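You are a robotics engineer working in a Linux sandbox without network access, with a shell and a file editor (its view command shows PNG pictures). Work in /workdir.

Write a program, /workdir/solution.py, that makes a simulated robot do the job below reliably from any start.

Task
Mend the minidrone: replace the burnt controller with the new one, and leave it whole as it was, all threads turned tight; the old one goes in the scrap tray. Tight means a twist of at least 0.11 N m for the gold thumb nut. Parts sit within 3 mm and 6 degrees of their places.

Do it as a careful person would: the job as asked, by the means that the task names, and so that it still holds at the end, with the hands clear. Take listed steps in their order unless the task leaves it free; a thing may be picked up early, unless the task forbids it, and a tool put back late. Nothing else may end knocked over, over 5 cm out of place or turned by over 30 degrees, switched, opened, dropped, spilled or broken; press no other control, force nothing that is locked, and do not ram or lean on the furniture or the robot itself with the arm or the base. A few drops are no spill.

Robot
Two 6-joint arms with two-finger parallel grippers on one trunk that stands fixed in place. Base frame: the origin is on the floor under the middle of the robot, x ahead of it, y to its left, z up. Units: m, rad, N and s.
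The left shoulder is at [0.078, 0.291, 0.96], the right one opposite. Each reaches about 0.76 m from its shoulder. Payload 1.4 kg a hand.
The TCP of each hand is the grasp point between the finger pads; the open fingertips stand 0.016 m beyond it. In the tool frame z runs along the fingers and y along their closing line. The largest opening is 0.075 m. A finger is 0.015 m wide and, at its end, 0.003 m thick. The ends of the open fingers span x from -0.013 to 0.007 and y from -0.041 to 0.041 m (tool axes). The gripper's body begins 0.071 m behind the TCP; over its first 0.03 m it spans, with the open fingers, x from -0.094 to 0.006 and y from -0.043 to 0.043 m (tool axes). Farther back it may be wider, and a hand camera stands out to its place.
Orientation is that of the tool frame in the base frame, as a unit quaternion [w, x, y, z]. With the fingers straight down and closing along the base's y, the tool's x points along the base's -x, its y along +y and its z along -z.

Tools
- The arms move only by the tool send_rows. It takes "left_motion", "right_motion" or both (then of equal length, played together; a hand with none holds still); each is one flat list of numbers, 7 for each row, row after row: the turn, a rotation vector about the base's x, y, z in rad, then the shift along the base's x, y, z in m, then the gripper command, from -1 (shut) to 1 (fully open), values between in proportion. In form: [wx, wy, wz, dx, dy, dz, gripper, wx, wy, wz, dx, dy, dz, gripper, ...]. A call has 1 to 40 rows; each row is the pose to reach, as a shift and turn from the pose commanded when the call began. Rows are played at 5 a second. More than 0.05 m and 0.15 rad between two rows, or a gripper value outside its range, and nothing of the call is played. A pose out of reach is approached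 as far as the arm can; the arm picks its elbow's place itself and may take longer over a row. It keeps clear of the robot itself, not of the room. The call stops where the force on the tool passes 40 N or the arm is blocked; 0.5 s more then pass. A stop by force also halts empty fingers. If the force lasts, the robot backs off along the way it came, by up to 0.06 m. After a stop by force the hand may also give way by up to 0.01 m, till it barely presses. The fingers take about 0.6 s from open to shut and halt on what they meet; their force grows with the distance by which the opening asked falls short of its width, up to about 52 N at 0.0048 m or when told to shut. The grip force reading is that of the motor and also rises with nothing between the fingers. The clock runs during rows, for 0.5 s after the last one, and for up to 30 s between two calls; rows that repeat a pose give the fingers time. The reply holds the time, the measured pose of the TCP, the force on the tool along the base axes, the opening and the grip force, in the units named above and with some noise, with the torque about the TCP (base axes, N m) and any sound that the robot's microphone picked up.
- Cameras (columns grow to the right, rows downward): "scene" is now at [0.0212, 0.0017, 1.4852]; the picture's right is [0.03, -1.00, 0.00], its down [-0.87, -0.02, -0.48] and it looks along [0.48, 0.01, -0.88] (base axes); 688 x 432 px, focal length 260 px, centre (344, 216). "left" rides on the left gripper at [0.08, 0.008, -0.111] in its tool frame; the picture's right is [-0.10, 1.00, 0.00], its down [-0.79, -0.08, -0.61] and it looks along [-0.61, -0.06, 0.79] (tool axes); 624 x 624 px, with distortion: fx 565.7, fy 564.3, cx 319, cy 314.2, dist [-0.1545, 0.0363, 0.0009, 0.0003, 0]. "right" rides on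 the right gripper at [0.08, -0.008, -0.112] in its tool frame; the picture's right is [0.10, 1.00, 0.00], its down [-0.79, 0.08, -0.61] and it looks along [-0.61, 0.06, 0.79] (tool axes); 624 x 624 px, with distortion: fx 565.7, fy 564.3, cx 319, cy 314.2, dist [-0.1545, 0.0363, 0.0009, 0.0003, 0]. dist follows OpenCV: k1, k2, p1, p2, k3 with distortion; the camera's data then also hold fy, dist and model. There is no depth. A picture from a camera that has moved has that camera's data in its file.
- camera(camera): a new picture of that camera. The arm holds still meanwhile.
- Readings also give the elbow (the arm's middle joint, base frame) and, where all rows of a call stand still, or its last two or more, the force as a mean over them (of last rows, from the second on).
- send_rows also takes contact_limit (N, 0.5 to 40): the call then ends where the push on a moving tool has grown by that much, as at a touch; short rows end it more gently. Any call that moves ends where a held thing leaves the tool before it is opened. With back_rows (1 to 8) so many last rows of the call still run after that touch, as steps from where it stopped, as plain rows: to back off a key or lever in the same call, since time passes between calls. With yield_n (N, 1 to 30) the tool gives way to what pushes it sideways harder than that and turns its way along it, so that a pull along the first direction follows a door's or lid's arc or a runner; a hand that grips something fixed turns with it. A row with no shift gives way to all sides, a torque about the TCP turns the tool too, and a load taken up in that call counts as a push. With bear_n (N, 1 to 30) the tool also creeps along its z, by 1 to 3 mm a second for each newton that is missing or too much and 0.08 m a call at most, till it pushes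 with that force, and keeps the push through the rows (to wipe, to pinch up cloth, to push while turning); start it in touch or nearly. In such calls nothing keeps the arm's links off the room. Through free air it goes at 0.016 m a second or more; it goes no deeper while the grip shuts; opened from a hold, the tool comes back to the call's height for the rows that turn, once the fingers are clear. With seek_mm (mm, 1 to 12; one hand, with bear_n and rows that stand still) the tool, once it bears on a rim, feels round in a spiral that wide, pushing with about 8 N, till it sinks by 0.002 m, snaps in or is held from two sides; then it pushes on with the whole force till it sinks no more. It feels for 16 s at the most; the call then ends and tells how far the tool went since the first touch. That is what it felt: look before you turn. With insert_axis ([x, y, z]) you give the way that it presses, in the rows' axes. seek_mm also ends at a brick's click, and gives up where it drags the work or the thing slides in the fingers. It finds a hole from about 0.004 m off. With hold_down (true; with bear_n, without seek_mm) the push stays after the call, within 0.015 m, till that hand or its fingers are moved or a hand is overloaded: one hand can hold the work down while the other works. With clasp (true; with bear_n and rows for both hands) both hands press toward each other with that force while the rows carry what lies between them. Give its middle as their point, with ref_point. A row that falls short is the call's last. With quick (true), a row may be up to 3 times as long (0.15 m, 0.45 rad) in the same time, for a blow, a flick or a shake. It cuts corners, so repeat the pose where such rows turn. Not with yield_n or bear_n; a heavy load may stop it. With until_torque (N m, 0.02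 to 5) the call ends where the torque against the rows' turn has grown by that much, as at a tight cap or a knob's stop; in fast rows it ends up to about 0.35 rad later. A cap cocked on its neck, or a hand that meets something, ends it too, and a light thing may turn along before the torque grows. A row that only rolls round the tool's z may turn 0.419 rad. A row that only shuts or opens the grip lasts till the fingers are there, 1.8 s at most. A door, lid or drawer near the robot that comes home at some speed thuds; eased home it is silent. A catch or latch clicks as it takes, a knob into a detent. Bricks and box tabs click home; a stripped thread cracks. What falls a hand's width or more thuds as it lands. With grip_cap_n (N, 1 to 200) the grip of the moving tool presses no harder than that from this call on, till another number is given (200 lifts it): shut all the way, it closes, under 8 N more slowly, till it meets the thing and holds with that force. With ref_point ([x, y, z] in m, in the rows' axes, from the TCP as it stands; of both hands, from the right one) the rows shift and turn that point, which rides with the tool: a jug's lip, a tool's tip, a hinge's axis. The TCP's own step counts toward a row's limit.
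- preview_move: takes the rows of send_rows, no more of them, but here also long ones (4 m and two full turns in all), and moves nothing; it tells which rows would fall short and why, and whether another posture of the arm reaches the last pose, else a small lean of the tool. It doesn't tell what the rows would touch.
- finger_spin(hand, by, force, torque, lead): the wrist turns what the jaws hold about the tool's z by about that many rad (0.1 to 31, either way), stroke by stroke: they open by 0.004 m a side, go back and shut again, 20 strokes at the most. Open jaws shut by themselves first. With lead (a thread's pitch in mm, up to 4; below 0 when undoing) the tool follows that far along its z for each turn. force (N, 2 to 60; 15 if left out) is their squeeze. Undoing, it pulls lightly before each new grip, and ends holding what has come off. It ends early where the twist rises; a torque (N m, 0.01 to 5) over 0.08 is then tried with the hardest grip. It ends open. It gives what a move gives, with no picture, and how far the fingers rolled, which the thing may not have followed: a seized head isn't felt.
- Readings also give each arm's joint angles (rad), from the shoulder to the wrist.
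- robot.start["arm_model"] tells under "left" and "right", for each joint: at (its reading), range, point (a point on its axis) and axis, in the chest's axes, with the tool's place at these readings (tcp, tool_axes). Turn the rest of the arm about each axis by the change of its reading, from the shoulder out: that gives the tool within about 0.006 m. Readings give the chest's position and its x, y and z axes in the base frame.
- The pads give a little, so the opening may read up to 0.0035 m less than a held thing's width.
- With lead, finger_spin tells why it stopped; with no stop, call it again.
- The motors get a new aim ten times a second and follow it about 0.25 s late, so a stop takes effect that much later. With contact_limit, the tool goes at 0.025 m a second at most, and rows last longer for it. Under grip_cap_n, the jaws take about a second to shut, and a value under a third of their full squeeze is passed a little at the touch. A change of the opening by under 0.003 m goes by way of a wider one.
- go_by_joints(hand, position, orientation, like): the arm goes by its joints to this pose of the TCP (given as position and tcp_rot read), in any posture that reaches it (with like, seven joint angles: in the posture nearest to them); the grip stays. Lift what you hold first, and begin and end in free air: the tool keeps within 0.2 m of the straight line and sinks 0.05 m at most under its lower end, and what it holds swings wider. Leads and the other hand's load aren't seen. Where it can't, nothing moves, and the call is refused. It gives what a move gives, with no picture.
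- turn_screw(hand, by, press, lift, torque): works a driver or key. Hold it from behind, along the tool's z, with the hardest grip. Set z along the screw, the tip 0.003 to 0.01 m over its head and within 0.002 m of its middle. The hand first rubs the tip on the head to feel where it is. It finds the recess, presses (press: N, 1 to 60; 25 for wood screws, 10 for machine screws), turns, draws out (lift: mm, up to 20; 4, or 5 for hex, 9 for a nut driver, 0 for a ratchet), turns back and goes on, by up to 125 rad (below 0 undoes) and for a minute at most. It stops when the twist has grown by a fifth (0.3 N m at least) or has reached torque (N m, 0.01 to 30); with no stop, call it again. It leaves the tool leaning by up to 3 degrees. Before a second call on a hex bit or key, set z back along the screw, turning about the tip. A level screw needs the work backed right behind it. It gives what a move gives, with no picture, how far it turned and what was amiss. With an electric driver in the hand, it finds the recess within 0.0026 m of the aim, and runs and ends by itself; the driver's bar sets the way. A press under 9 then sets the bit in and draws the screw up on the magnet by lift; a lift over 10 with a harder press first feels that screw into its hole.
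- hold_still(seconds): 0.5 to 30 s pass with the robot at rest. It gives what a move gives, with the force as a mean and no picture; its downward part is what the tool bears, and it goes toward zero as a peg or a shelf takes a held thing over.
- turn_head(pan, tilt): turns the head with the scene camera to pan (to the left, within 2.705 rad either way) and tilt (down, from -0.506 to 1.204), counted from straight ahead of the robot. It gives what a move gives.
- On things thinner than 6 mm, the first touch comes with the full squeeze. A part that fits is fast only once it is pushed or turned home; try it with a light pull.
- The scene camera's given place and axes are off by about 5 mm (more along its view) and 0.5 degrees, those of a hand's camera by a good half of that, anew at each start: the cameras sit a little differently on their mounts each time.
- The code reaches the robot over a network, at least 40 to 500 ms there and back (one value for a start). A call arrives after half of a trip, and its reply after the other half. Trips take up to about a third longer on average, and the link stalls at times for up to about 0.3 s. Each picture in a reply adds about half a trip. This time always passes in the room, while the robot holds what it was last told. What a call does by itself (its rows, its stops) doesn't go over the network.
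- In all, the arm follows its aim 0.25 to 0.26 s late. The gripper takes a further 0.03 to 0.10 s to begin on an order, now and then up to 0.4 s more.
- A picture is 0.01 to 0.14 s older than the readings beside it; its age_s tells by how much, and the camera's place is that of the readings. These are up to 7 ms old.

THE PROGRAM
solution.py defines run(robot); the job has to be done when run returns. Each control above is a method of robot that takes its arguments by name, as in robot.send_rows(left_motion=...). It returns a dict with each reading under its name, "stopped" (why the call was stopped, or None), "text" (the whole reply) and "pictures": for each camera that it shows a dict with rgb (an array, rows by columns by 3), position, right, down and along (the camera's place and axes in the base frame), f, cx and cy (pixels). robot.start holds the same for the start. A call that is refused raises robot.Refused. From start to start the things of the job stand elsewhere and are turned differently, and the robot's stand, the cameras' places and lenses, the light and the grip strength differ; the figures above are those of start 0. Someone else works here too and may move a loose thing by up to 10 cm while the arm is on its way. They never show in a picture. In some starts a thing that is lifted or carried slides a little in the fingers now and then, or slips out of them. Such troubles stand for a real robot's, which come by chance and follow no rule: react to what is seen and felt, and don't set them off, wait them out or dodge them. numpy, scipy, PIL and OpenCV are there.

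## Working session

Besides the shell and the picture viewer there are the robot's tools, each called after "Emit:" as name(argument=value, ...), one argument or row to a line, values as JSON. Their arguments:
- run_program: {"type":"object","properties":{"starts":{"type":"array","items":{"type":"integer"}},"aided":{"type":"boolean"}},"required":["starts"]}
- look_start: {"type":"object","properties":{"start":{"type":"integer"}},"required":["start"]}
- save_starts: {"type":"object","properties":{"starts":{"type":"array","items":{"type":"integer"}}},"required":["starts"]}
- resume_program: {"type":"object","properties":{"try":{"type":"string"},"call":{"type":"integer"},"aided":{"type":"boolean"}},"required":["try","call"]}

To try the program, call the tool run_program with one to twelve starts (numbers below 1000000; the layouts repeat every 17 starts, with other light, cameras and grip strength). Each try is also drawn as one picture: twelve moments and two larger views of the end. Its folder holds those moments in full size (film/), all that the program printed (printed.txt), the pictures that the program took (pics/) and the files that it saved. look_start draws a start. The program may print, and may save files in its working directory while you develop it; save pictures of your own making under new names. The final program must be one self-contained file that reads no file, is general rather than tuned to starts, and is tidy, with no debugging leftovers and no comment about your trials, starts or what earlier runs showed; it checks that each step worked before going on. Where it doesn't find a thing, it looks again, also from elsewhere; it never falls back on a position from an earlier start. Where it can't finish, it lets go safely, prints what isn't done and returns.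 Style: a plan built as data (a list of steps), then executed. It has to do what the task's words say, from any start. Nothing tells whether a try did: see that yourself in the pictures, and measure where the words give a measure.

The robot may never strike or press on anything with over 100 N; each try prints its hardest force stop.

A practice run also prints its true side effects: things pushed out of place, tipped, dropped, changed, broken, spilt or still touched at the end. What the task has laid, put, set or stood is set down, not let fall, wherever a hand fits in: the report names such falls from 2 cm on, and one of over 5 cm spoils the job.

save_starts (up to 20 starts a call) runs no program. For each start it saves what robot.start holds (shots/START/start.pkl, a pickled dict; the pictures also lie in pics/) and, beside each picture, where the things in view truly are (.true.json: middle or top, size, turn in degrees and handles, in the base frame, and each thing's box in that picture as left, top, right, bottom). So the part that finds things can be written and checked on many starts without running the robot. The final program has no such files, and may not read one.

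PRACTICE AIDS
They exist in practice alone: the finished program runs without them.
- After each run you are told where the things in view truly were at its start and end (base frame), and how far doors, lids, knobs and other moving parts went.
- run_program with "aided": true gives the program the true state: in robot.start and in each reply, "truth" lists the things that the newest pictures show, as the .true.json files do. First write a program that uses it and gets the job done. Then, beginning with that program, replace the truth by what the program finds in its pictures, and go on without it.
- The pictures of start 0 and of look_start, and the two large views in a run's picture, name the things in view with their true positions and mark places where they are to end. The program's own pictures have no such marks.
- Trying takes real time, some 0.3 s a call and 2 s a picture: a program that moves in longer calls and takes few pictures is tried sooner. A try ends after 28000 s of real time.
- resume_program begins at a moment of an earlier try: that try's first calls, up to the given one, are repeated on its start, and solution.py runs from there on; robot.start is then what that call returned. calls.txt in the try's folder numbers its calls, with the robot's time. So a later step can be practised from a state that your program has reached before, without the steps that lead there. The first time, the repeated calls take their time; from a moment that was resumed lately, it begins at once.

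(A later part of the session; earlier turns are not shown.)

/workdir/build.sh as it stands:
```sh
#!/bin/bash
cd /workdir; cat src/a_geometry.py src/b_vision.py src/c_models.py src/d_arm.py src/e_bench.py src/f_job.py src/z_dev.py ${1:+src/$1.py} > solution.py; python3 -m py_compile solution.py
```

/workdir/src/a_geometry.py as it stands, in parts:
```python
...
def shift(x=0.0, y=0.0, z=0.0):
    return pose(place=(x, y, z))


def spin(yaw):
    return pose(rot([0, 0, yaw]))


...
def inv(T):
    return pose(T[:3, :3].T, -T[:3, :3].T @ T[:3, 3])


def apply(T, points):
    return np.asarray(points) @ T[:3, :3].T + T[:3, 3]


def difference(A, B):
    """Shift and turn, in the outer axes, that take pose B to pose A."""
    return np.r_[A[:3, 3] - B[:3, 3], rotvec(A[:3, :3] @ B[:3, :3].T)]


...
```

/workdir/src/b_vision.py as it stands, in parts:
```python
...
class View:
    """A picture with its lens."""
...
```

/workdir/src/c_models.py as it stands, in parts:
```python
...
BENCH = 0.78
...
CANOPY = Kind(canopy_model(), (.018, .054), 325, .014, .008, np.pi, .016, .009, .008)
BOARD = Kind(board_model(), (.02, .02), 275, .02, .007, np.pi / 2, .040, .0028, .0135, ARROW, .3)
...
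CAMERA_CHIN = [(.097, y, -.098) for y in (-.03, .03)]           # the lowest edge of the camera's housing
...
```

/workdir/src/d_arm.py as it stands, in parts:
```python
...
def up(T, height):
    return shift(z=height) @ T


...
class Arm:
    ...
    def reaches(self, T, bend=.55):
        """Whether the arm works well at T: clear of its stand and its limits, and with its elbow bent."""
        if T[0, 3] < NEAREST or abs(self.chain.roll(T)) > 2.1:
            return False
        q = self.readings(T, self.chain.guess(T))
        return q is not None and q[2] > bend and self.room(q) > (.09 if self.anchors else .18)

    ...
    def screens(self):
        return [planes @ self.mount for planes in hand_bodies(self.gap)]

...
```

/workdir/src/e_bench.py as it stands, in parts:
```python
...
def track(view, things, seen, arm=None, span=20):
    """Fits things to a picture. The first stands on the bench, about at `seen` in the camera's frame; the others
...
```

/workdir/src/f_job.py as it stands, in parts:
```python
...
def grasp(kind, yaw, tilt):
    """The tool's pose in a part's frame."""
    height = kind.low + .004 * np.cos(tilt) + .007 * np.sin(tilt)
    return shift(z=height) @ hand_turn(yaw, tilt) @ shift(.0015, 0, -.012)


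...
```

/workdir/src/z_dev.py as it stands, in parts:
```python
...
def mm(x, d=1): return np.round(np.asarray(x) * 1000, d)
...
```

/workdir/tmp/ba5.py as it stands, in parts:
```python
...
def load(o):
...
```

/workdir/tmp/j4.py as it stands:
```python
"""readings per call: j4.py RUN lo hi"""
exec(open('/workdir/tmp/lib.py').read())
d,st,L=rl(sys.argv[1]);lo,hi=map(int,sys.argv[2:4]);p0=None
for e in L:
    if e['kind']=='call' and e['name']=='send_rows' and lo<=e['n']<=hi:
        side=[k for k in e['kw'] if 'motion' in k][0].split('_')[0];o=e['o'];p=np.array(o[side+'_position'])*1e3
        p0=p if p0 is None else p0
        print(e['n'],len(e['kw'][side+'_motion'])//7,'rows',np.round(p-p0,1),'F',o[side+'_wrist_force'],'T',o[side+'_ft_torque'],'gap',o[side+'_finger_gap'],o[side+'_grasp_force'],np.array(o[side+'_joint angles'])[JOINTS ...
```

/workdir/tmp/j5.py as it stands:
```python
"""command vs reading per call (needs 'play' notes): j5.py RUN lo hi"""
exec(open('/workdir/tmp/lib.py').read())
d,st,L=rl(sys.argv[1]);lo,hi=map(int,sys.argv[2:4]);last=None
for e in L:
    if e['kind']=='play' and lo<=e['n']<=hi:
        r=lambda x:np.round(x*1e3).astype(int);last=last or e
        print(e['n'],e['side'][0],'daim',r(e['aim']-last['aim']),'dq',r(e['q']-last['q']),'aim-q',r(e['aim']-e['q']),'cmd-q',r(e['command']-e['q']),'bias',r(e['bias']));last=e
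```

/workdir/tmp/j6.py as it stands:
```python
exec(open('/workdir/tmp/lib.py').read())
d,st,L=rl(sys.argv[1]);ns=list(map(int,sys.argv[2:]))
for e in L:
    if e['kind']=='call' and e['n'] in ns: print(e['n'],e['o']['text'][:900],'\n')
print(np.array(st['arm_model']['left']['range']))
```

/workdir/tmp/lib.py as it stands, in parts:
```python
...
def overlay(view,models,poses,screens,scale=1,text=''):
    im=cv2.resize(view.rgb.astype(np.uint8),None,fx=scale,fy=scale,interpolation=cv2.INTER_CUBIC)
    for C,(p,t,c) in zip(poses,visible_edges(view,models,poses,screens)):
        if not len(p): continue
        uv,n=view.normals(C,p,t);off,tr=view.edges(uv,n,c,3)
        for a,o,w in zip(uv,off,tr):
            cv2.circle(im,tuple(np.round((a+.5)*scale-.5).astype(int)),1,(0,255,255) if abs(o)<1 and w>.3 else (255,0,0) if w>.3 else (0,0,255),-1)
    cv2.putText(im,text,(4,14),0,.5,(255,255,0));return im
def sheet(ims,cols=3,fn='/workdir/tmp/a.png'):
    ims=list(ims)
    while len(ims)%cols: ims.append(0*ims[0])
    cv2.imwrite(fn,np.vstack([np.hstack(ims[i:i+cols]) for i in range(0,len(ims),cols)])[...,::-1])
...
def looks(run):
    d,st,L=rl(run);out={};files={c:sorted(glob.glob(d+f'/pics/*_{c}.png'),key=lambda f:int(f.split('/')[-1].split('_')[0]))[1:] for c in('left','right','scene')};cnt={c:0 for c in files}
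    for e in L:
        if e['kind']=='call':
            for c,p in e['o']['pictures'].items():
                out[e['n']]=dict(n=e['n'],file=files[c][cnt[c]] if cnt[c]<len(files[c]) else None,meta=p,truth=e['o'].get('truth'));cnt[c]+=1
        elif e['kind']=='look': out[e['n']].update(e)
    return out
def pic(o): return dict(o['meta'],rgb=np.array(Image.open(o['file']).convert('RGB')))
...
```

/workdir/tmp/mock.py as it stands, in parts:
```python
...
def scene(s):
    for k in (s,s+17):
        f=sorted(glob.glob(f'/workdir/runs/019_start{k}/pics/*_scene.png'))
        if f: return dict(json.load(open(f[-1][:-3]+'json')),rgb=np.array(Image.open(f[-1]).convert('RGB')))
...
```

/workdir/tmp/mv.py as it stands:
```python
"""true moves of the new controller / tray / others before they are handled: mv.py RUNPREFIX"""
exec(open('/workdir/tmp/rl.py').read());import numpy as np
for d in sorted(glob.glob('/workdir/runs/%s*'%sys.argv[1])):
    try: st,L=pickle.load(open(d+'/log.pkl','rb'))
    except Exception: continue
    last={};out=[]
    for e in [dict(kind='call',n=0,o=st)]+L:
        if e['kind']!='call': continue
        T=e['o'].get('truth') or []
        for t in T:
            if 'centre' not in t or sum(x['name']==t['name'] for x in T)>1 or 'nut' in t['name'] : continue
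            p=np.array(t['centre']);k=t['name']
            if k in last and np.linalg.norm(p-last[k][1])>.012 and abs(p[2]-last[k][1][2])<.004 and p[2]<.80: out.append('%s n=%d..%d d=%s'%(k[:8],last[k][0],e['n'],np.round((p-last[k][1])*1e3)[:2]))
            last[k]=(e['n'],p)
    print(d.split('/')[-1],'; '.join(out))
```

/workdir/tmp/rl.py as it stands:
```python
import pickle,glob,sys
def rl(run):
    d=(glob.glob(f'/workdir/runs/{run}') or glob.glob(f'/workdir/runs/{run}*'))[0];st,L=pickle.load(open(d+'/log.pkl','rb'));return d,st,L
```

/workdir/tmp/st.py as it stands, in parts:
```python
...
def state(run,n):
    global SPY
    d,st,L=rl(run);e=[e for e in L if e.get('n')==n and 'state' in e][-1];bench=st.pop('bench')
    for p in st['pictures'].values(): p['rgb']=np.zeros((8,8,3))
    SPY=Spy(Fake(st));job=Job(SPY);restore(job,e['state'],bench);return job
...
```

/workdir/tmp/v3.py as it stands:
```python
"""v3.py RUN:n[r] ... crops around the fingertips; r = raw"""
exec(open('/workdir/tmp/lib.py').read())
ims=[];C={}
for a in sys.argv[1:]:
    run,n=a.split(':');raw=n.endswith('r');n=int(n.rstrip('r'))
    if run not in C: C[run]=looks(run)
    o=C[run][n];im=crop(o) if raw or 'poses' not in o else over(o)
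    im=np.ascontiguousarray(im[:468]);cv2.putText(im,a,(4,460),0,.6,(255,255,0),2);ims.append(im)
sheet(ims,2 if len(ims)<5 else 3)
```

```bash
cd /workdir && for s in 0 5; do echo "#### $s"; grep -n -E "=====|TROUBLE|set down|route|find|truth" runs/029_start$s/trace.txt | tail -42 | cut -c1-230; done; for s in 0 2 4 5 6 7 8 12; do echo "## $s"; done >/dev/null; python3 tmp/mv.py 029
```

```text
#### 0
5: 11.2 n=4 ===== unscrew first nut
7: 26.6 n=6 find jig False 0.77 -0.04
59:182.4 n=62 ===== set_aside first nut
60:182.4 n=62 set down first nut [128.  32.] -2.35 room 28.0
67:201.7 n=73 ===== unscrew second nut
102:316.6 n=112 ===== set_aside second nut
103:316.6 n=112 set down second nut [-104.  112.] -1.56 room 16.0
110:336.4 n=124 ===== set_aside canopy
111:336.4 n=124 route canopy left [-104. -144.    0.] 0.01 -1.56
122:359.9 n=137 set down canopy [-104. -144.] 0.01 room 8.0
129:378.6 n=149 ===== read_arrow flight board
132:383.4 n=151 ===== set_aside flight board
133:383.4 n=151 route flight board left [ 96. 136.   0.] 1.58 -1.56
142:401.3 n=162 set down flight board [ 96. 136.] 1.58 room 24.0
149:421.6 n=174 ===== scrap burnt controller
150:426.0 n=176 find scrap tray False 0.78 -0.0
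152:426.0 n=176 route burnt controller left [ -8. 176.   4.] 1.58 -1.57
168:463.5 n=198 ===== fit new controller
169:474.0 n=201 find jig False 0.64 -0.02
171:478.9 n=203 find new controller False 0.84 -0.04
174:478.9 n=203 route new controller right [ -16. -144.    0.] 0.79 -0.71
186:506.5 n=217 set down new controller [ -16. -144.] 0.79 room 24.0
194:529.2 n=232 find new controller False 0.93 -0.0
197:529.2 n=232 route new controller left [ 0. -0. 26.] 0.0 -0.77
225:588.4 n=265 ===== fit flight board
226:593.7 n=267 find flight board False 0.87 -0.01
229:593.7 n=267 route flight board left [ 0. -0. 35.] 0.0 0.02
232:597.2 n=269 TROUBLE the flight board is not where it was look:941 < straddle:1164 < pick:1193 < fetch:1216 < fit:1462
233:597.2 n=269    truth [('purple', [165.0, 112.0, 4.0], 2.0, 0)]
234:604.3 n=273 find flight board False 0.09 0.09
235:604.3 n=273 find flight board [ 70. -26.] 0.84 -0.04
238:604.3 n=273 TROUBLE no arm can move the flight board fetch:1213 < fit:1462
239:604.3 n=273    truth [('purple', [165.0, 112.0, 4.0], 2.0, 0)]
240:636.8 n=275 find flight board False 0.86 0.0
243:636.8 n=275 TROUBLE no arm can move the flight board fetch:1213 < fit:1462
244:636.8 n=275    truth [('purple', [165.0, 112.0, 4.0], 2.0, 0)]
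245:669.1 n=277 find flight board False 0.88 -0.0
248:669.1 n=277 TROUBLE no arm can move the flight board fetch:1213 < fit:1462
249:669.1 n=277    truth [('purple', [165.0, 112.0, 4.0], 2.0, 0)]
250:701.4 n=279 find flight board False 0.87 -0.0
253:701.4 n=279 TROUBLE no arm can move the flight board fetch:1213 < fit:1462
254:701.4 n=279    truth [('purple', [165.0, 112.0, 4.0], 2.0, 0)]
#### 5
51:146.7 n=52 set down first nut [  56. -112.] 0.0 room 20.0
61:167.8 n=66 ===== unscrew second nut
63:179.5 n=69 find jig False 0.75 0.03
101:294.4 n=108 ===== set_aside second nut
102:294.4 n=108 set down second nut [112.  64.] -1.57 room 16.0
110:314.2 n=119 ===== set_aside canopy
111:314.2 n=119 route canopy left [ 96. 160.   0.] 0.0 -1.57
124:342.0 n=134 set down canopy [ 96. 160.] 0.0 room 20.0
133:362.4 n=147 ===== read_arrow flight board
136:366.5 n=149 ===== set_aside flight board
137:366.5 n=149 route flight board left [ -88. -136.    0.] 1.57 -1.57
147:393.5 n=164 set down flight board [ -88. -136.] 1.57 room 16.0
155:413.6 n=176 ===== scrap burnt controller
156:419.2 n=178 find scrap tray False 0.86 0.02
158:419.2 n=178 route burnt controller left [-12. 174.   4.] 1.57 -1.57
183:483.8 n=218 ===== fit new controller
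184:492.8 n=221 find new controller False 0.85 -0.0
187:492.8 n=221 route new controller right [ -16. -136.    0.] 1.57 0.79
197:513.9 n=233 set down new controller [ -16. -136.] 1.57 room 24.0
204:534.4 n=246 find new controller False 0.91 0.01
207:534.4 n=246 route new controller left [-0.  0. 26.] -0.0 -0.01
241:602.4 n=283 ===== fit flight board
242:607.8 n=285 find flight board False 0.9 0.0
245:607.8 n=285 route flight board left [-0. -0. 35.] 0.0 -0.01
274:665.7 n=321 ===== fit canopy
275:670.3 n=323 find canopy False 0.74 0.0
277:670.3 n=323 route canopy left [-0. -1. 52.] 0.0 -1.57
281:678.9 n=327 TROUBLE the canopy is not where it was look:941 < servo:1146 < straddle:1166 < pick:1193 < fetch:1216 < fit:1462
282:678.9 n=327    truth [('canopy', [146.0, 141.0, 10.0], -87.0, 0)]
283:687.9 n=331 find canopy False 0.19 -0.0
284:687.9 n=331 find canopy [ 53.2 -16.8] 0.7 -0.05
286:687.9 n=331 TROUBLE no arm can move the canopy fetch:1213 < fit:1462
287:687.9 n=331    truth [('canopy', [146.0, 141.0, 10.0], -87.0, 0)]
288:720.5 n=333 find canopy False 0.7 -0.0
290:720.5 n=333 TROUBLE no arm can move the canopy fetch:1213 < fit:1462
291:720.5 n=333    truth [('canopy', [146.0, 141.0, 10.0], -87.0, 0)]
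292:752.8 n=335 find canopy False 0.71 0.0
294:752.8 n=335 TROUBLE no arm can move the canopy fetch:1213 < fit:1462
295:752.8 n=335    truth [('canopy', [146.0, 141.0, 10.0], -87.0, 0)]
296:785.0 n=337 find canopy False 0.73 0.0
298:785.0 n=337 TROUBLE no arm can move the canopy fetch:1213 < fit:1462
299:785.0 n=337    truth [('canopy', [146.0, 141.0, 10.0], -87.0, 0)]
029_start0 250 mm c n=266..267 d=[-2. 12.]; purple f n=267..268 d=[ 54. -17.]; purple f n=268..269 d=[18. -6.]
029_start12 
029_start2 
029_start4 purple f n=322..323 d=[ 19. -62.]
029_start5 canopy p n=325..326 d=[ 49. -20.]
029_start6 
029_start7 
029_start8 
```

```bash
cd /workdir && for s in 4 6 7; do echo "#### $s"; grep -n -B9 -A14 "TROUBLE" runs/029_start$s/trace.txt | cut -c1-200; done; cat tmp/st.py; cat tmp/mv.py
```

```text
#### 4
265-677.6 n=320    look jig jig:83/84 fra:150/245 new:95/122 jump [ 0.4 -0.5 -0.4]
266-677.6 n=320 seated [ 0.7 -0.3  0.2  6.2 -1.6 -0.6] 0.784
267-677.6 n=320 ===== fit flight board
268-682.9 n=322 find flight board False 0.86 0.0
269-682.9 n=322 way round [ 75.   0. -75.   0.]
270-682.9 n=322    look flight board fli:159/186 jump [0.  0.  0.7]
271-682.9 n=322 route flight board left [ 1.  0. 35.] 0.0 -0.01
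272-686.3 n=324 weak look 60 [[ 10.3278 186.    ]]
273-686.3 n=324 weak look 90 [[ 33.6522 186.    ]]
274:686.3 n=324 TROUBLE the flight board is not where it was look:941 < straddle:1164 < pick:1193 < fetch:1216 < fit:1462
275-686.3 n=324    truth [('purple', [-75.0, -199.0, 4.0], 1.0, 0)]
276-693.0 n=328 find flight board False 0.25 -0.03
277-693.0 n=328 find flight board [ 20.5 -63.5] 0.9 -0.03
278-693.0 n=328 way round [ 68.   0. -67.   0.]
279-693.0 n=328    look flight board fli:166/186 jump [ 0.  -0.5 -0.7]
280-693.0 n=328 route flight board left [ 1.  0. 35.] 0.0 0.02
281-697.0 n=330    look flight board fli:163/186 jump [-0.  -0.   1.4]
282-700.8 n=332    look flight board fli:159/186 jump [ 0.1 -0.  -0.3]
283-700.8 n=332 servo [ 0.6 -1.7  1.8 -3.  -1.6 -1.5]
284-704.4 n=334    look flight board fli:161/186 jump [-0.1  0.1  1.3]
285-704.4 n=334 servo [-1.2 -0.4 -1.5  7.3  1.5  1.6]
286-708.8 n=337 lowered -0.1
287-708.8 n=338    look flight board fli:156/186 jump [ 0.1 -0.1 -1.1]
288-708.8 n=338 straddle [-0.8 -0.8 -1.2  7.8  1.1  1.3]
#### 6
123-333.3 n=141    look jig jig:46/67 fra:31/74 bur:0/0 fli:0/0 can:94/108 jump [-0.3  2.1 -0.4]
124-336.6 n=143 press 14.9 14.8
125-337.8 n=144 press 9.9 9.7
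126-339.0 n=145 press 4.9 4.8
127-340.2 n=146 press -0.1 0.4
128-341.4 n=147 press -5.1 -0.2
129-342.6 n=148 press -10.1 -0.8
130-346.5 n=152 weak look 60 [[ 32.0697 126.    ]]
131-346.5 n=152 weak look 90 [[ 32.0697 126.    ]]
132:346.5 n=152 TROUBLE the canopy is not where it was look:941 < set_down:1262 < set_aside:1405
133-346.5 n=152    truth [('canopy', [-39.0, -160.0, 10.0], -90.0, 0)]
134-350.8 n=154 ===== read_arrow flight board
135-353.4 n=156    look jig jig:119/126 fra:203/328 bur:26/37 fli:74/164 jump [-1.5 -0.7  0.2]
136-353.4 n=156 way round [ 5.  0. -5. -0.]
137-356.2 n=158    look jig jig:133/141 fra:204/294 bur:15/36 fli:141/168 jump [-0.9 -0.1 -2.8]
138-356.2 n=158 way round [ 38.   0. -37.   0.]
139-356.2 n=158 ===== set_aside flight board
140-356.2 n=158 route flight board right [-104. -120.    0.] -1.57 1.57
141-362.1 n=160    look jig jig:106/106 fra:179/274 bur:20/39 fli:61/163 jump [ 0.7 -2.1  2.6]
142-365.8 n=162    look jig jig:98/98 fra:163/217 bur:25/37 fli:56/163 jump [ 0.5  1.  -0.7]
143-365.8 n=162 servo [ 0.   1.4  1.7  2.9 -4.6  3.4]
144-369.8 n=165 lowered -6.3
145-375.3 n=169 lowered 3.1
146-380.1 n=173 lowered 0.6
#### 7
106-321.7 n=115 gap 0.015
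107-324.1 n=117    look jig jig:100/100 fra:158/191 bur:14/17 fli:9/11 can:90/108 jump [-0.2 -0.2 -0.8]
108-324.1 n=117 set down canopy [128.  48.] -0.01 room 24.0
109-328.9 n=119    look jig jig:51/72 fra:87/132 bur:15/24 fli:63/77 can:82/108 jump [-0.1 -2.4 -1.1]
110-332.7 n=121 press 19.9 24.1
111-334.1 n=122 press 14.9 18.9
112-335.6 n=123 press 9.9 19.0
113-337.0 n=124 press 4.9 16.7
114-340.6 n=127 refit canopy 0.765 0.729 [-0.  -0.   0.   2.3 -0.2  0.4]
115:340.6 n=127 TROUBLE the canopy does not come to lie on the bench set_down:1258 < set_aside:1405
116-340.6 n=127    truth [('canopy', [130.0, 49.0, 57.0], -90.0, 1)]
117-344.8 n=129 set down canopy [ 96. 176.] -0.01 room 24.0
118-349.0 n=131    look jig jig:78/100 fra:48/54 bur:0/0 fli:0/0 can:87/108 jump [ 0.1 -0.5  1.6]
119-353.2 n=133 press 16.3 16.6
120-354.6 n=134 press 11.3 12.4
121-356.0 n=135 press 6.3 7.3
122-357.4 n=136 press 1.3 1.8
123-358.8 n=137 press -3.7 -0.7
124-360.3 n=138 press -8.7 -1.0
125-365.0 n=142    look canopy can:96/131 jump [-0.1  0.1 -0.8]
126-365.0 n=142 ===== read_arrow flight board
127-369.6 n=144    look jig jig:126/130 fra:264/326 bur:19/32 fli:156/164 jump [-0.2 -0.6 -0.5]
128-369.6 n=144 way round [ 99.   1. -98.  -0.]
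129-369.6 n=144 ===== set_aside flight board
--
133-377.6 n=148 servo [-1.4 -0.2  1.3 -6.2  8.8 -3.4]
134-382.0 n=151 lowered 1.5
135-388.3 n=155 lowered 0.3
136-388.3 n=156    look jig jig:90/90 fra:161/209 bur:15/28 fli:145/161 jump [0.  0.1 0. ]
137-388.3 n=156 straddle [ 0.  -0.2  0.3 -2.   2.3  4.3]
138-390.3 n=157 gap 0.039
139-393.1 n=159    look jig jig:95/96 fra:186/227 bur:57/63 fli:149/169 jump [-0.8 -0.8 -0.8]
140-393.1 n=159 set down flight board [ -88. -120.] -0.01 room 16.0
141-401.6 n=162 STOPPED stopped in row 6 (left hand): the held thing left the tool; the commanded pose is now the measured one
142:402.9 n=163 TROUBLE the arm stopped: stopped in row 6 (left hand): the held thing left the tool; the commanded pose is now the measured one play:591 < move:617 < set_down:1253 < set_aside:1405
143-402.9 n=163    truth [('purple', [-93.0, -119.0, 4.0], -90.0, 0)]
144-407.7 n=165 ===== scrap burnt controller
145-411.9 n=167 find scrap tray False 0.84 -0.01
146-411.9 n=167    look scrap tray scr:83/100 jump [-2.1  0.6 -0.5]
147-411.9 n=167 route burnt controller left [-12. 176.   4.] 1.57 -1.58
148-416.9 n=169    look jig jig:104/104 fra:216/273 bur:120/132 jump [1.6 1.1 1.2]
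149-421.0 n=171    look jig jig:86/86 fra:172/234 bur:116/129 jump [-0.9 -0.2 -0.3]
150-421.0 n=171 servo [-2.2 -0.7 -1.9  2.7  3.9 -8. ]
151-425.1 n=173    look jig jig:92/92 fra:168/230 bur:116/130 jump [-0.1 -0.2 -0. ]
152-425.1 n=173 servo [ 0.7 -0.9  1.1 -4.6 -2.5 -1.9]
153-429.5 n=176 lowered 1.3
154-429.5 n=177    look jig jig:80/80 fra:168/229 bur:118/130 jump [ 0.  -0.1  0.3]
155-429.5 n=177 straddle [ 0.1 -0.3  1.6  2.1  4.3 -1.7]
156-431.5 n=178 gap 0.042
"""load a logged state: job=state(RUN,n)"""
import sys,pickle,glob,subprocess,time
subprocess.run(['/workdir/build.sh'])
exec(open('/workdir/solution.py').read());exec(open('/workdir/tmp/rl.py').read())
class Fake:
    class Refused(Exception): pass
    def __init__(s,st): s.start=st
def state(run,n):
    global SPY
    d,st,L=rl(run);e=[e for e in L if e.get('n')==n and 'state' in e][-1];bench=st.pop('bench')
    for p in st['pictures'].values(): p['rgb']=np.zeros((8,8,3))
    SPY=Spy(Fake(st));job=Job(SPY);restore(job,e['state'],bench);return job
def chart(job,marks,fn='/workdir/tmp/a.png'):
    b=job.bench;im=np.dstack([b.bare*110]*3).astype(np.uint8)
    for t in job.things:
        if t.berth is not None: im[b.covered(t.kind,t.berth,0)]=(60,60,160)
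        if t.base is None: im[b.covered(t.kind,t.pose,0)]=(200,60,60)
    for col,Ps in marks:
        for P in Ps:
            i,j=np.round((P[:2,3]-b.origin[:2,3])@b.origin[:2,:2]/b.CELL).astype(int)+len(im)//2;im[i,j]=np.maximum(im[i,j],col)
    if b.origin[0,0]>0: im=im[::-1,::-1]
    im=cv2.resize(im,None,fx=4,fy=4,interpolation=cv2.INTER_NEAREST)
    if fn: cv2.imwrite(fn,im[...,::-1])
    return im
"""true moves of the new controller / tray / others before they are handled: mv.py RUNPREFIX"""
exec(open('/workdir/tmp/rl.py').read());import numpy as np
for d in sorted(glob.glob('/workdir/runs/%s*'%sys.argv[1])):
    try: st,L=pickle.load(open(d+'/log.pkl','rb'))
    except Exception: continue
    last={};out=[]
    for e in [dict(kind='call',n=0,o=st)]+L:
        if e['kind']!='call': continue
        T=e['o'].get('truth') or []
        for t in T:
            if 'centre' not in t or sum(x['name']==t['name'] for x in T)>1 or 'nut' in t['name'] : continue
            p=np.array(t['centre']);k=t['name']
            if k in last and np.linalg.norm(p-last[k][1])>.012 and abs(p[2]-last[k][1][2])<.004 and p[2]<.80: out.append('%s n=%d..%d d=%s'%(k[:8],last[k][0],e['n'],np.round((p-last[k][1])*1e3)[:2]))
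            last[k]=(e['n'],p)
    print(d.split('/')[-1],'; '.join(out))
```

```bash
cd /workdir && python3 tmp/v3.py 029_start6:152 029_start6:141 029_start7:119 029_start7:127 && python3 tmp/j4.py 029_start7 117 126 | cut -c1-260; python3 tmp/j5.py 029_start7 117 126 | cut -c1-260
```

```text
118 16 rows [0. 0. 0.] F [7.7, -4.5, 0.1] T [0.07, 0.05, 0.05] gap 0.0152 24.4 [ 0.49   1.162  0.534  1.37   1.372 -1.037] 
120 6 rows [  1.7   0.3 -14.6] F [0.1, -1.0, 2.7] T [0.1, 0.05, 0.09] gap 0.0152 25.3 [ 0.487  1.159  0.599  1.309  1.37  -1.038] 
121 1 rows [  2.1   0.1 -15.5] F [-0.4, -0.7, 2.5] T [0.07, 0.06, 0.1] gap 0.0152 25.4 [ 0.487  1.159  0.602  1.304  1.37  -1.038] 
122 3 rows [  0.9   0.9 -20.6] F [2.2, -1.4, 1.9] T [0.08, 0.05, 0.01] gap 0.0152 25.5 [ 0.487  1.157  0.627  1.288  1.37  -1.044] 
123 3 rows [  2.2   0.4 -20.5] F [-4.7, 2.2, 0.6] T [0.1, 0.03, 0.06] gap 0.0152 25.4 [ 0.487  1.159  0.621  1.286  1.37  -1.044] 
124 3 rows [  3.8  -0.5 -22.9] F [2.0, -1.2, 1.8] T [0.09, 0.03, 0.02] gap 0.0152 24.8 [ 0.487  1.157  0.635  1.265  1.37  -1.044] 
125 1 rows [  4.3  -1.2 -22.6] F [-7.7, 3.4, -1.9] T [0.02, -0.02, 0.0] gap 0.0152 25.2 [ 0.487  1.161  0.628  1.269  1.37  -1.044] 
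126 7 rows [ 2.  -1.8  6.5] F [-5.2, 3.6, 0.0] T [-0.05, -0.03, -0.05] gap 0.0152 25.1 [ 0.492  1.21   0.414  1.442  1.374 -1.042] 
118 l daim [0 0 0 0 0 0] dq [0 0 0 0 0 0] aim-q [  3   0 -17   5   1   3] cmd-q [ -4 -29  -8 -10 -16 -12] bias [ 1 -1 -5  2 -1  0]
120 l daim [ -4   5  86 -74   0  -7] dq [ -3  -3  64 -62  -2  -1] aim-q [ 2  8  4 -7  3 -3] cmd-q [ -5  28  14 -22 -14 -18] bias [ 1 -1 -5  2 -1  0]
121 l daim [0 0 0 0 0 0] dq [ 0  0  3 -5  0  0] aim-q [ 2  8  1 -2  3 -3] cmd-q [ -5  28  11 -17 -14 -18] bias [ 1 -1 -5  2 -1  0]
122 l daim [  0  -2  24 -22   0   0] dq [  0  -2  25 -16   0  -7] aim-q [ 2  8  0 -9  3  4] cmd-q [ -5  13  10 -23 -14 -11] bias [ 1 -1 -5  2 -1  0]
123 l daim [  0  -1  21 -21   0   0] dq [ 0  3 -6 -2  0  0] aim-q [  2   5  27 -28   2   4] cmd-q [ -5   4  37 -42 -15 -11] bias [ 1 -1 -5  2 -1  0]
124 l daim [  0   0  19 -20   0   0] dq [  0  -2  14 -21   0   0] aim-q [  2   7  32 -27   3   3] cmd-q [ -5   8  42 -41 -14 -12] bias [ 1 -1 -5  2 -1  0]
125 l daim [ -2  -7 -32  27  -3  -3] dq [ 1  3 -8  3  1  0] aim-q [-1 -3  8 -3 -1  0] cmd-q [ 0 -4  3 -2 -2 -1] bias [ 1 -1 -5  2 -1  0]
126 l daim [   2   54 -219  178    3    3] dq [   4   49 -214  173    4    2] aim-q [-3  1  2  2 -2  1] cmd-q [  5  28 -18  20  13  16] bias [ 1 -1 -5  2 -1  0]
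```

View /workdir/tmp/a.png

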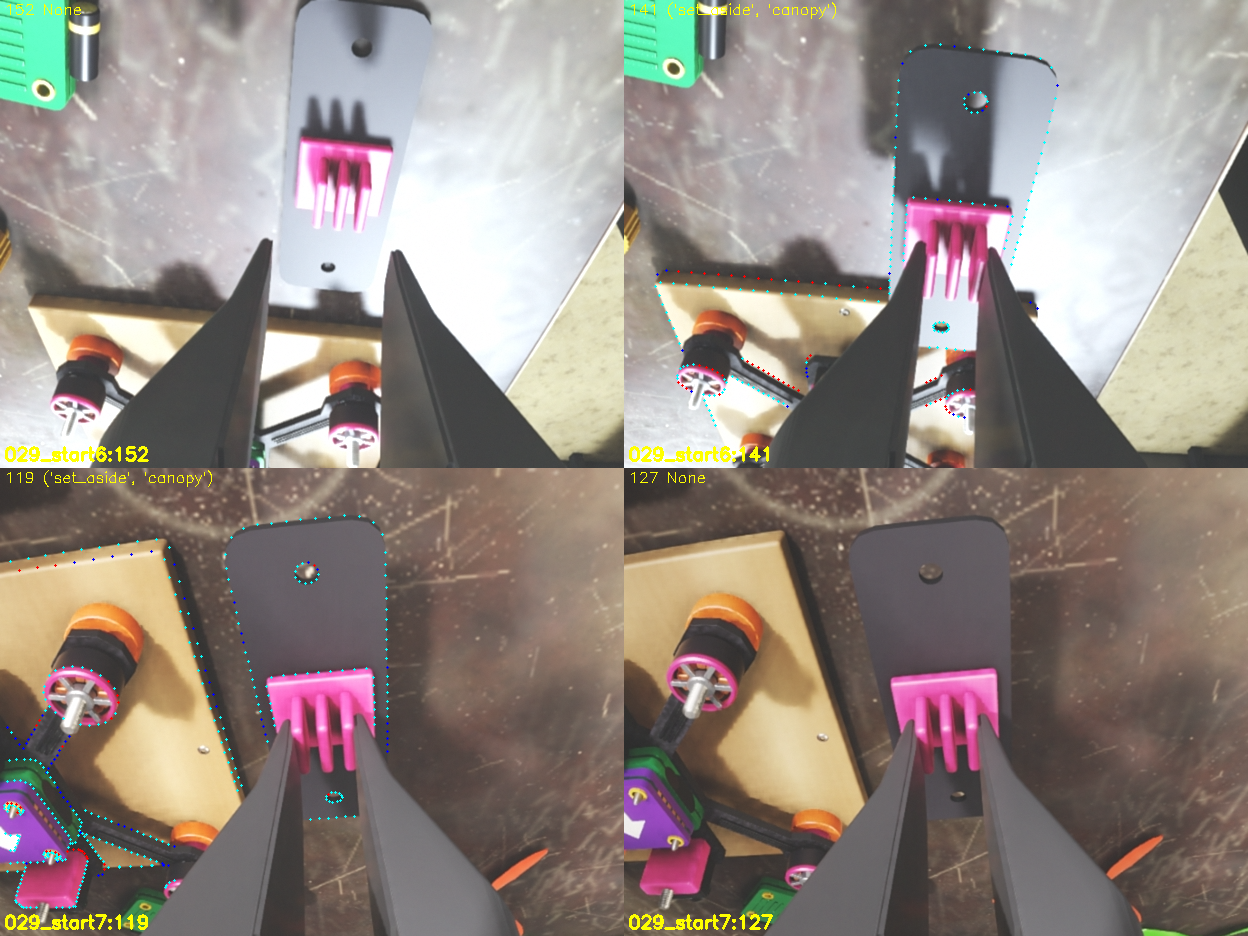

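```bash
cd /workdir && cat > tmp/reach.py <<'EOF'
exec(open('/workdir/tmp/st.py').read())
job=state('029_start0',269)
arm=job.arms[1]
print(arm.chain.points, arm.chain.range, arm.chain.tool[:3,3], arm.chain.rest)
arm.offsets=np.zeros(9)
for bend in (.55,.35):
  for off in (0,.4,.8,1.2,1.57):
    row=[]
    for tilt in (.22,.42,.5,.6,.7,.8):
        best=0
        for r in np.arange(.4,.8,.005):
            P=shift(*(arm.chain.points[0,:2]+r*np.array([np.cos(-.2),np.sin(-.2)])),BENCH)@spin(-.2+off)
            T=P@grasp(BOARD,0,tilt)
            if arm.reaches(T,bend) and arm.reaches(up(T,.03),bend-.1): best=r
        row.append(best)
    print(bend,off,np.round(row,3))
for tilt in (.5,.6,.7,.75,.8):
    T=grasp(BOARD,0,tilt);print(tilt,apply(T,CAMERA_CHIN)[0],T[:3,3])
import json,glob
for s in range(17):
    t=json.load(open(glob.glob('shots/%d/pics/*scene.true.json'%s)[0]))
    t=t if isinstance(t,list) else t.get('things',t)
    c=[x for x in t if x['name']=='new controller']
    if c:
        p=np.array(c[0].get('centre'));print(s,p,c[0].get('yaw'),round(np.hypot(p[0]-.078,p[1]+.291),3),round(np.hypot(p[0]-.078,p[1]-.291),3))
EOF
python3 tmp/reach.py
```

```text
[[0.06   0.3001 0.9192]
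 [0.078  0.2913 0.9601]
 [0.1095 0.2759 1.2218]
 [0.3337 0.1665 1.2589]
 [0.3703 0.1487 1.1855]
 [0.3356 0.1663 1.1496]] [[-2.5831  3.0194]
 [-1.5359  2.0595]
 [ 0.0349  3.0543]
 [-1.5359  1.5359]
 [ 0.0349  3.1067]
 [-2.0595  2.0595]] [0.2944 0.1676 1.0177] [0.4538 0.1332 1.5301 1.4624 1.5874 0.4484]
0.55 0 [0.53  0.585 0.605 0.63  0.655 0.68 ]
0.55 0.4 [0.53  0.58  0.6   0.62  0.645 0.665]
0.55 0.8 [0.53  0.565 0.575 0.595 0.61  0.63 ]
0.55 1.2 [0.525 0.54  0.545 0.555 0.56  0.565]
0.55 1.57 [0.52  0.515 0.51  0.505 0.495 0.485]
0.35 0 [0.535 0.585 0.605 0.635 0.66  0.68 ]
0.35 0.4 [0.535 0.58  0.6   0.625 0.645 0.67 ]
0.35 0.8 [0.53  0.565 0.58  0.595 0.615 0.63 ]
0.35 1.2 [0.525 0.545 0.55  0.555 0.565 0.57 ]
0.35 1.57 [0.52  0.515 0.51  0.505 0.495 0.485]
0.5 [-0.1392 -0.03    0.059 ] [-0.0071  0.      0.0195]
0.6 [-0.1434 -0.03    0.0452] [-0.008   0.      0.0191]
0.7 [-0.1462 -0.03    0.031 ] [-0.0089  0.      0.0186]
0.75 [-0.1471 -0.03    0.0238] [-0.0093  0.      0.0183]
0.8 [-0.1475 -0.03    0.0166] [-0.0097  0.      0.0179]
0 [ 0.442 -0.155  0.784] -41.0 0.389 0.576
1 [ 0.407 -0.203  0.784] -63.0 0.341 0.594
2 [ 0.35  -0.294  0.784] -52.0 0.272 0.645
3 [ 0.435 -0.183  0.784] 127.0 0.373 0.593
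4 [ 0.502 -0.144  0.784] -99.0 0.449 0.607
5 [ 0.426 -0.171  0.784] 45.0 0.368 0.578
6 [ 0.542 -0.291  0.784] -11.0 0.464 0.744
7 [ 0.391 -0.143  0.784] 51.0 0.346 0.535
8 [ 0.363 -0.08   0.784] 68.0 0.355 0.468
9 [ 0.518 -0.189  0.784] -94.0 0.452 0.651
10 [ 0.451 -0.248  0.784] 17.0 0.375 0.655
11 [ 0.364 -0.166  0.784] -28.0 0.312 0.539
12 [ 0.404 -0.184  0.784] -82.0 0.343 0.576
13 [ 0.306 -0.237  0.784] 4.0 0.234 0.575
14 [ 0.505 -0.108  0.784] 49.0 0.465 0.584
15 [ 0.486 -0.058  0.784] -153.0 0.47 0.537
16 [ 0.407 -0.141  0.784] -49.0 0.362 0.543
```

```bash
cd /workdir && python3 tmp/j4.py 029_start7 156 164 | cut -c1-200; python3 tmp/j6.py 029_start7 162 162 | cut -c1-700; grep -h -E "SOUND|refit" runs/029_start*/trace.txt | cut -c1-200 | head -40; python3 tmp/v3.py 029_start7:159 029_start7:161 029_start6:152 029_start5:337
```

```text
157 3 rows [0. 0. 0.] F [-1.3, 2.7, 0.4] T [-0.03, -0.06, 0.03] gap 0.0394 19.3 [ 0.73   0.707  1.426  0.883  1.407 -0.796] 
158 10 rows [ 0.3  1.  16.2] F [0.5, 0.7, -2.9] T [-0.08, -0.01, 0.02] gap 0.0389 26.0 [ 0.728  0.695  1.379  0.951  1.407 -0.796] 
160 18 rows [ -90.6 -120.1    9.2] F [0.2, 0.4, 2.7] T [0.03, 0.1, -0.04] gap 0.0389 25.4 [ 1.049  0.841  1.154  0.981  1.45  -0.489] 
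162 6 rows [ -89.8 -120.4  -13.3] F [0.4, -0.3, 0.3] T [0.01, 0.0, 0.02] gap 0.0142 0.1 [ 1.049  0.864  1.204  0.902  1.452 -0.487] stopped in row 6 (left hand): the held thing left the tool; the comm
164 3 rows [ -90.  -120.5  -13.3] F [-1.8, 4.2, 0.1] T [-0.09, -0.03, 0.04] gap 0.012 0.0 [ 1.049  0.864  1.204  0.902  1.452 -0.487] 
162 time_s: 401.6
left_position: [0.2938, -0.1046, 0.8226]
left_tcp_rot: [0.065, 0.695, 0.712, -0.08]
left_wrist_force: [0.4, -0.3, 0.3]
left_ft_torque: [0.01, 0.0, 0.02]
left_finger_gap: 0.0142
left_grasp_force: 0.1
left_joint angles: [1.049, 0.864, 0.0, 1.204, 0.902, 1.452, -0.487]
left_elbow: [0.169, 0.1094, 1.1343]
right_position: [0.2678, -0.4003, 0.9876]
right_tcp_rot: [0.04, 0.023, 0.999, -0.012]
right_wrist_force: [0.1, -0.1, 0.1]
right_ft_torque: [0.0, -0.01, 0.0]
right_finger_gap: 0.0341
right_grasp_force: 0.1
right_joint angles: [-0.389, -0.077, 0.0, 1.859, 1.278, 1.566, -0.342]
right_elbow: [0.0599, -0.2977, 1.2221]
left joints allow a turn about the tool's z of: [1.571, -2.618]
chest position: [0.0002, -0.0001, 0.96]
chest axes: [[1.0, 0.0, 0.0], [0.0, 1.0, 0.0], [0.0, 0.0, 1.0]]
head pan, tilt: [-0.002, 1.0]
stopped in row 6 (left hand): the held thing left the tool; the comman 

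[[-2.583  3.019]
 [-1.536  2.059]
 [ 0.     0.   ]
 [ 0.035  3.054]
 [-1.536  1.536]
 [ 0.035  3.107]
 [-2.059  2.059]]
566.8 n=304 refit first nut 0.481 0.533 [ 0.2 -0.1 -0.1  9.8 15.9  3. ]
165.6 n=57 refit first nut 0.499 0.614 [  0.1  -0.1  -0.4   5.8 -28.4   3.9]
177.4 n=64 refit first nut 0.428 0.615 [ -0.   -0.   -0.7   7.7 -38.4  -4.4]
189.2 n=71 refit first nut 0.41 0.457 [  0.2   0.3  -0.6 -13.  -12.   -0. ]
579.8 n=267 refit new controller 0.133 0.886 [ 2.6  0.   1.8 -4.2  6.6  6.9]
579.8 n=267 refit new controller 0.133 0.893 [-0.1 -0.   0.1 -0.2 -2.4 -0. ]
140.8 n=52 refit first nut 0.458 0.524 [ -2.4   0.1   1.4   2.2 -78.4  -1.1]
679.8 n=362 refit first nut 0.424 0.279 [  -6.    -0.1   -0.3    4.4 -290.9   -0.1]
340.6 n=127 refit canopy 0.765 0.729 [-0.  -0.   0.   2.3 -0.2  0.4]
```

View /workdir/tmp/a.png

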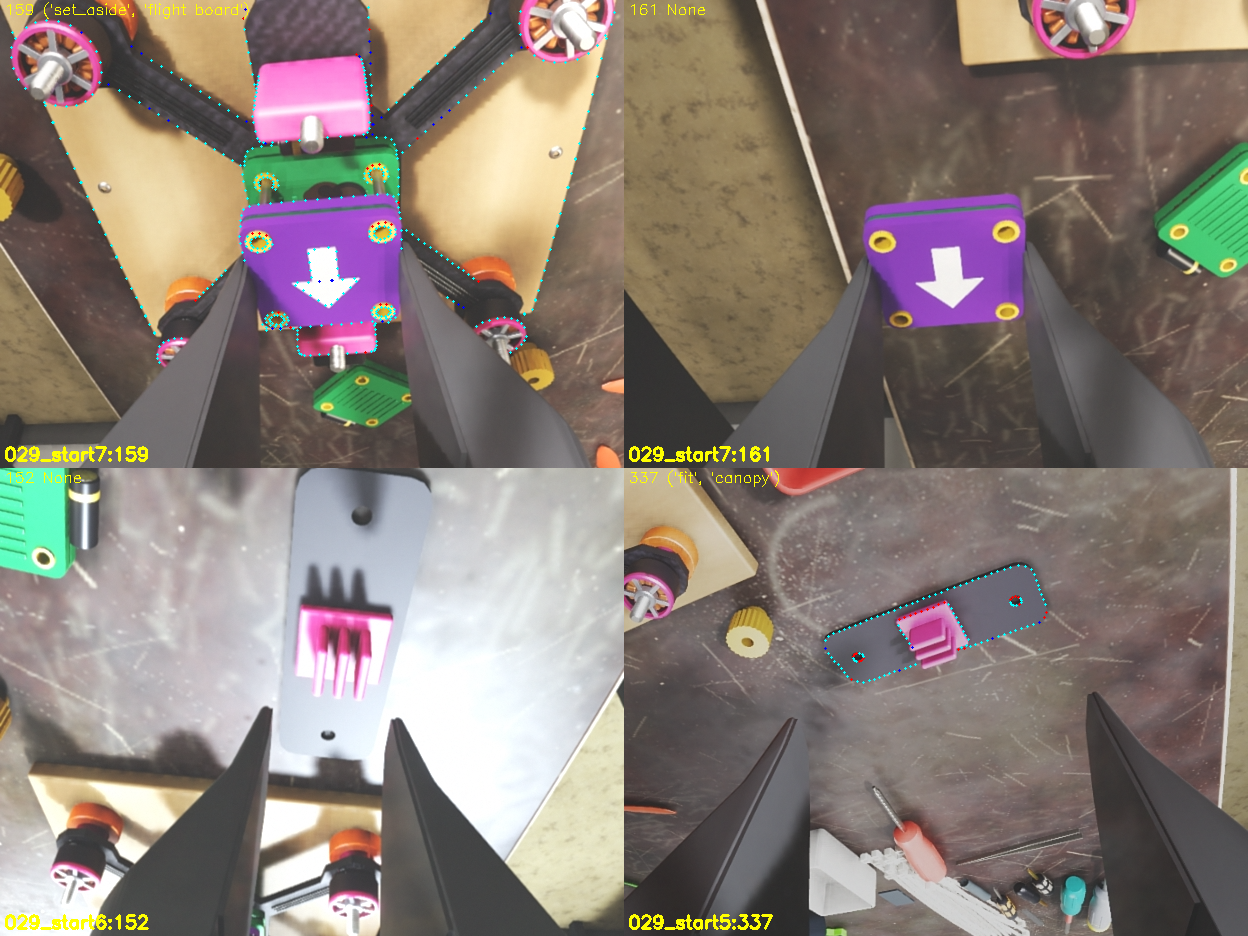

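```bash
cd /workdir && cp -r src old/src_029 && cat tmp/rl.py tmp/ed.py tmp/v3.py tmp/lib.py | head -120
```

```text
import pickle,glob,sys
def rl(run):
    d=(glob.glob(f'/workdir/runs/{run}') or glob.glob(f'/workdir/runs/{run}*'))[0];st,L=pickle.load(open(d+'/log.pkl','rb'));return d,st,L
class Ed:
    def __init__(s,n): s.p='/workdir/src/%s.py'%n;s.s=open(s.p).read()
    def rep(s,a,b):
        assert a in s.s,'missing: '+a
        s.s=s.s.replace(a,b);return s
    def between(s,a,b,new):
        i=s.s.index(a);j=s.s.index(b,i) if b else len(s.s);s.s=s.s[:i]+new+s.s[j:];return s
    def save(s): open(s.p,'w').write(s.s)
"""v3.py RUN:n[r] ... crops around the fingertips; r = raw"""
exec(open('/workdir/tmp/lib.py').read())
ims=[];C={}
for a in sys.argv[1:]:
    run,n=a.split(':');raw=n.endswith('r');n=int(n.rstrip('r'))
    if run not in C: C[run]=looks(run)
    o=C[run][n];im=crop(o) if raw or 'poses' not in o else over(o)
    im=np.ascontiguousarray(im[:468]);cv2.putText(im,a,(4,460),0,.6,(255,255,0),2);ims.append(im)
sheet(ims,2 if len(ims)<5 else 3)
import pickle,json,glob,sys
for f in ('a_geometry','b_vision','c_models','d_arm','e_bench'): exec(open(f'/workdir/src/{f}.py').read())
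np.set_printoptions(precision=3,suppress=True,linewidth=200)
exec(open('/workdir/tmp/rl.py').read())
def shot(s):
    st=pickle.load(open(f'/workdir/shots/{s}/start.pkl','rb'));T={}
    for f in glob.glob(f'/workdir/shots/{s}/pics/*.true.json'):
        for t in json.load(open(f))['things']: T[t['name']]=t
    return st,T
def overlay(view,models,poses,screens,scale=1,text=''):
    im=cv2.resize(view.rgb.astype(np.uint8),None,fx=scale,fy=scale,interpolation=cv2.INTER_CUBIC)
    for C,(p,t,c) in zip(poses,visible_edges(view,models,poses,screens)):
        if not len(p): continue
        uv,n=view.normals(C,p,t);off,tr=view.edges(uv,n,c,3)
        for a,o,w in zip(uv,off,tr):
            cv2.circle(im,tuple(np.round((a+.5)*scale-.5).astype(int)),1,(0,255,255) if abs(o)<1 and w>.3 else (255,0,0) if w>.3 else (0,0,255),-1)
    cv2.putText(im,text,(4,14),0,.5,(255,255,0));return im
def sheet(ims,cols=3,fn='/workdir/tmp/a.png'):
    ims=list(ims)
    while len(ims)%cols: ims.append(0*ims[0])
    cv2.imwrite(fn,np.vstack([np.hstack(ims[i:i+cols]) for i in range(0,len(ims),cols)])[...,::-1])
from PIL import Image
def looks(run):
    d,st,L=rl(run);out={};files={c:sorted(glob.glob(d+f'/pics/*_{c}.png'),key=lambda f:int(f.split('/')[-1].split('_')[0]))[1:] for c in('left','right','scene')};cnt={c:0 for c in files}
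    for e in L:
        if e['kind']=='call':
            for c,p in e['o']['pictures'].items():
                out[e['n']]=dict(n=e['n'],file=files[c][cnt[c]] if cnt[c]<len(files[c]) else None,meta=p,truth=e['o'].get('truth'));cnt[c]+=1
        elif e['kind']=='look': out[e['n']].update(e)
    return out
def pic(o): return dict(o['meta'],rgb=np.array(Image.open(o['file']).convert('RGB')))
def crop(o,box=(0,0,624,624),scale=1,gain=1):
    l,t,r,b=box;im=pic(o)['rgb'][t:b,l:r];im=np.clip(im*float(gain),0,255).astype(np.uint8);im=cv2.resize(im,None,fx=scale,fy=scale,interpolation=cv2.INTER_CUBIC)
    cv2.putText(im,'%s %s'%(o.get('n'),o.get('tag')),(4,14),0,.5,(255,255,0));return im
def MODELS(): return {'jig':JIG.model,'frame':FRAME.model,'scrap tray':TRAY.model,'new controller':CONTROLLER.model,'burnt controller':CONTROLLER.model,'flight board':BOARD.model,'canopy':CANOPY.model,'first nut':NUT.model,'second nut':NUT.model}
def over(o,scale=1):
    if 'poses' not in o: return crop(o)
    M=MODELS();v=View(pic(o));C=inv(o['eye']);names=[n for n in o['poses'] if n in M]
    held={t['name']:t['local'] for t in o['state']['things'] if t['base']==o['side']}
    return overlay(v,[M[n] for n in names],[inv(o['mount'])@held[n] if n in held else C@o['poses'][n] for n in names],[p@o['mount'] for p in hand_bodies(o['gap'])],scale,'%s %s'%(o['n'],o['tag']))
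```

```bash
cd /workdir && cat > tmp/g1.py <<'EOF'
exec(open('/workdir/tmp/lib.py').read())
C=looks('029_start6');exec(open('/workdir/tmp/st.py').read())
job=state('029_start6',152);arm=[a for a in job.arms if a.side=='right'][0];part=job.named['canopy']
o=C[152];print(o['file']);v=View(pic(o));ims=[]
seen=inv(arm.eye)@part.pose
ims.append(overlay(v,[CANOPY.model],[seen],arm.screens(),1,'prior'))
for span in (0,20,60):
    f=track(v,[part],seen,arm,span);print(span,f.counts,mm(difference(f.seen,seen)))
    ims.append(overlay(v,[CANOPY.model],[f.seen],arm.screens(),1,str(span)))
sheet([i[:420] for i in ims],2)
EOF
python3 tmp/g1.py
```

```text
/workdir/runs/029_start6/pics/186_right.png
0 [[ 80.7227 134.    ]] [-0.5  1.5 -0.2 -3.3  3.7  0.8]
20 [[ 32.6936 129.    ]] [ -4.7   1.5   0.5   5.2  16.  -10.1]
60 [[ 32.0697 126.    ]] [  3.2   1.8  -0.3  -7.5  69.  -56.6]
```

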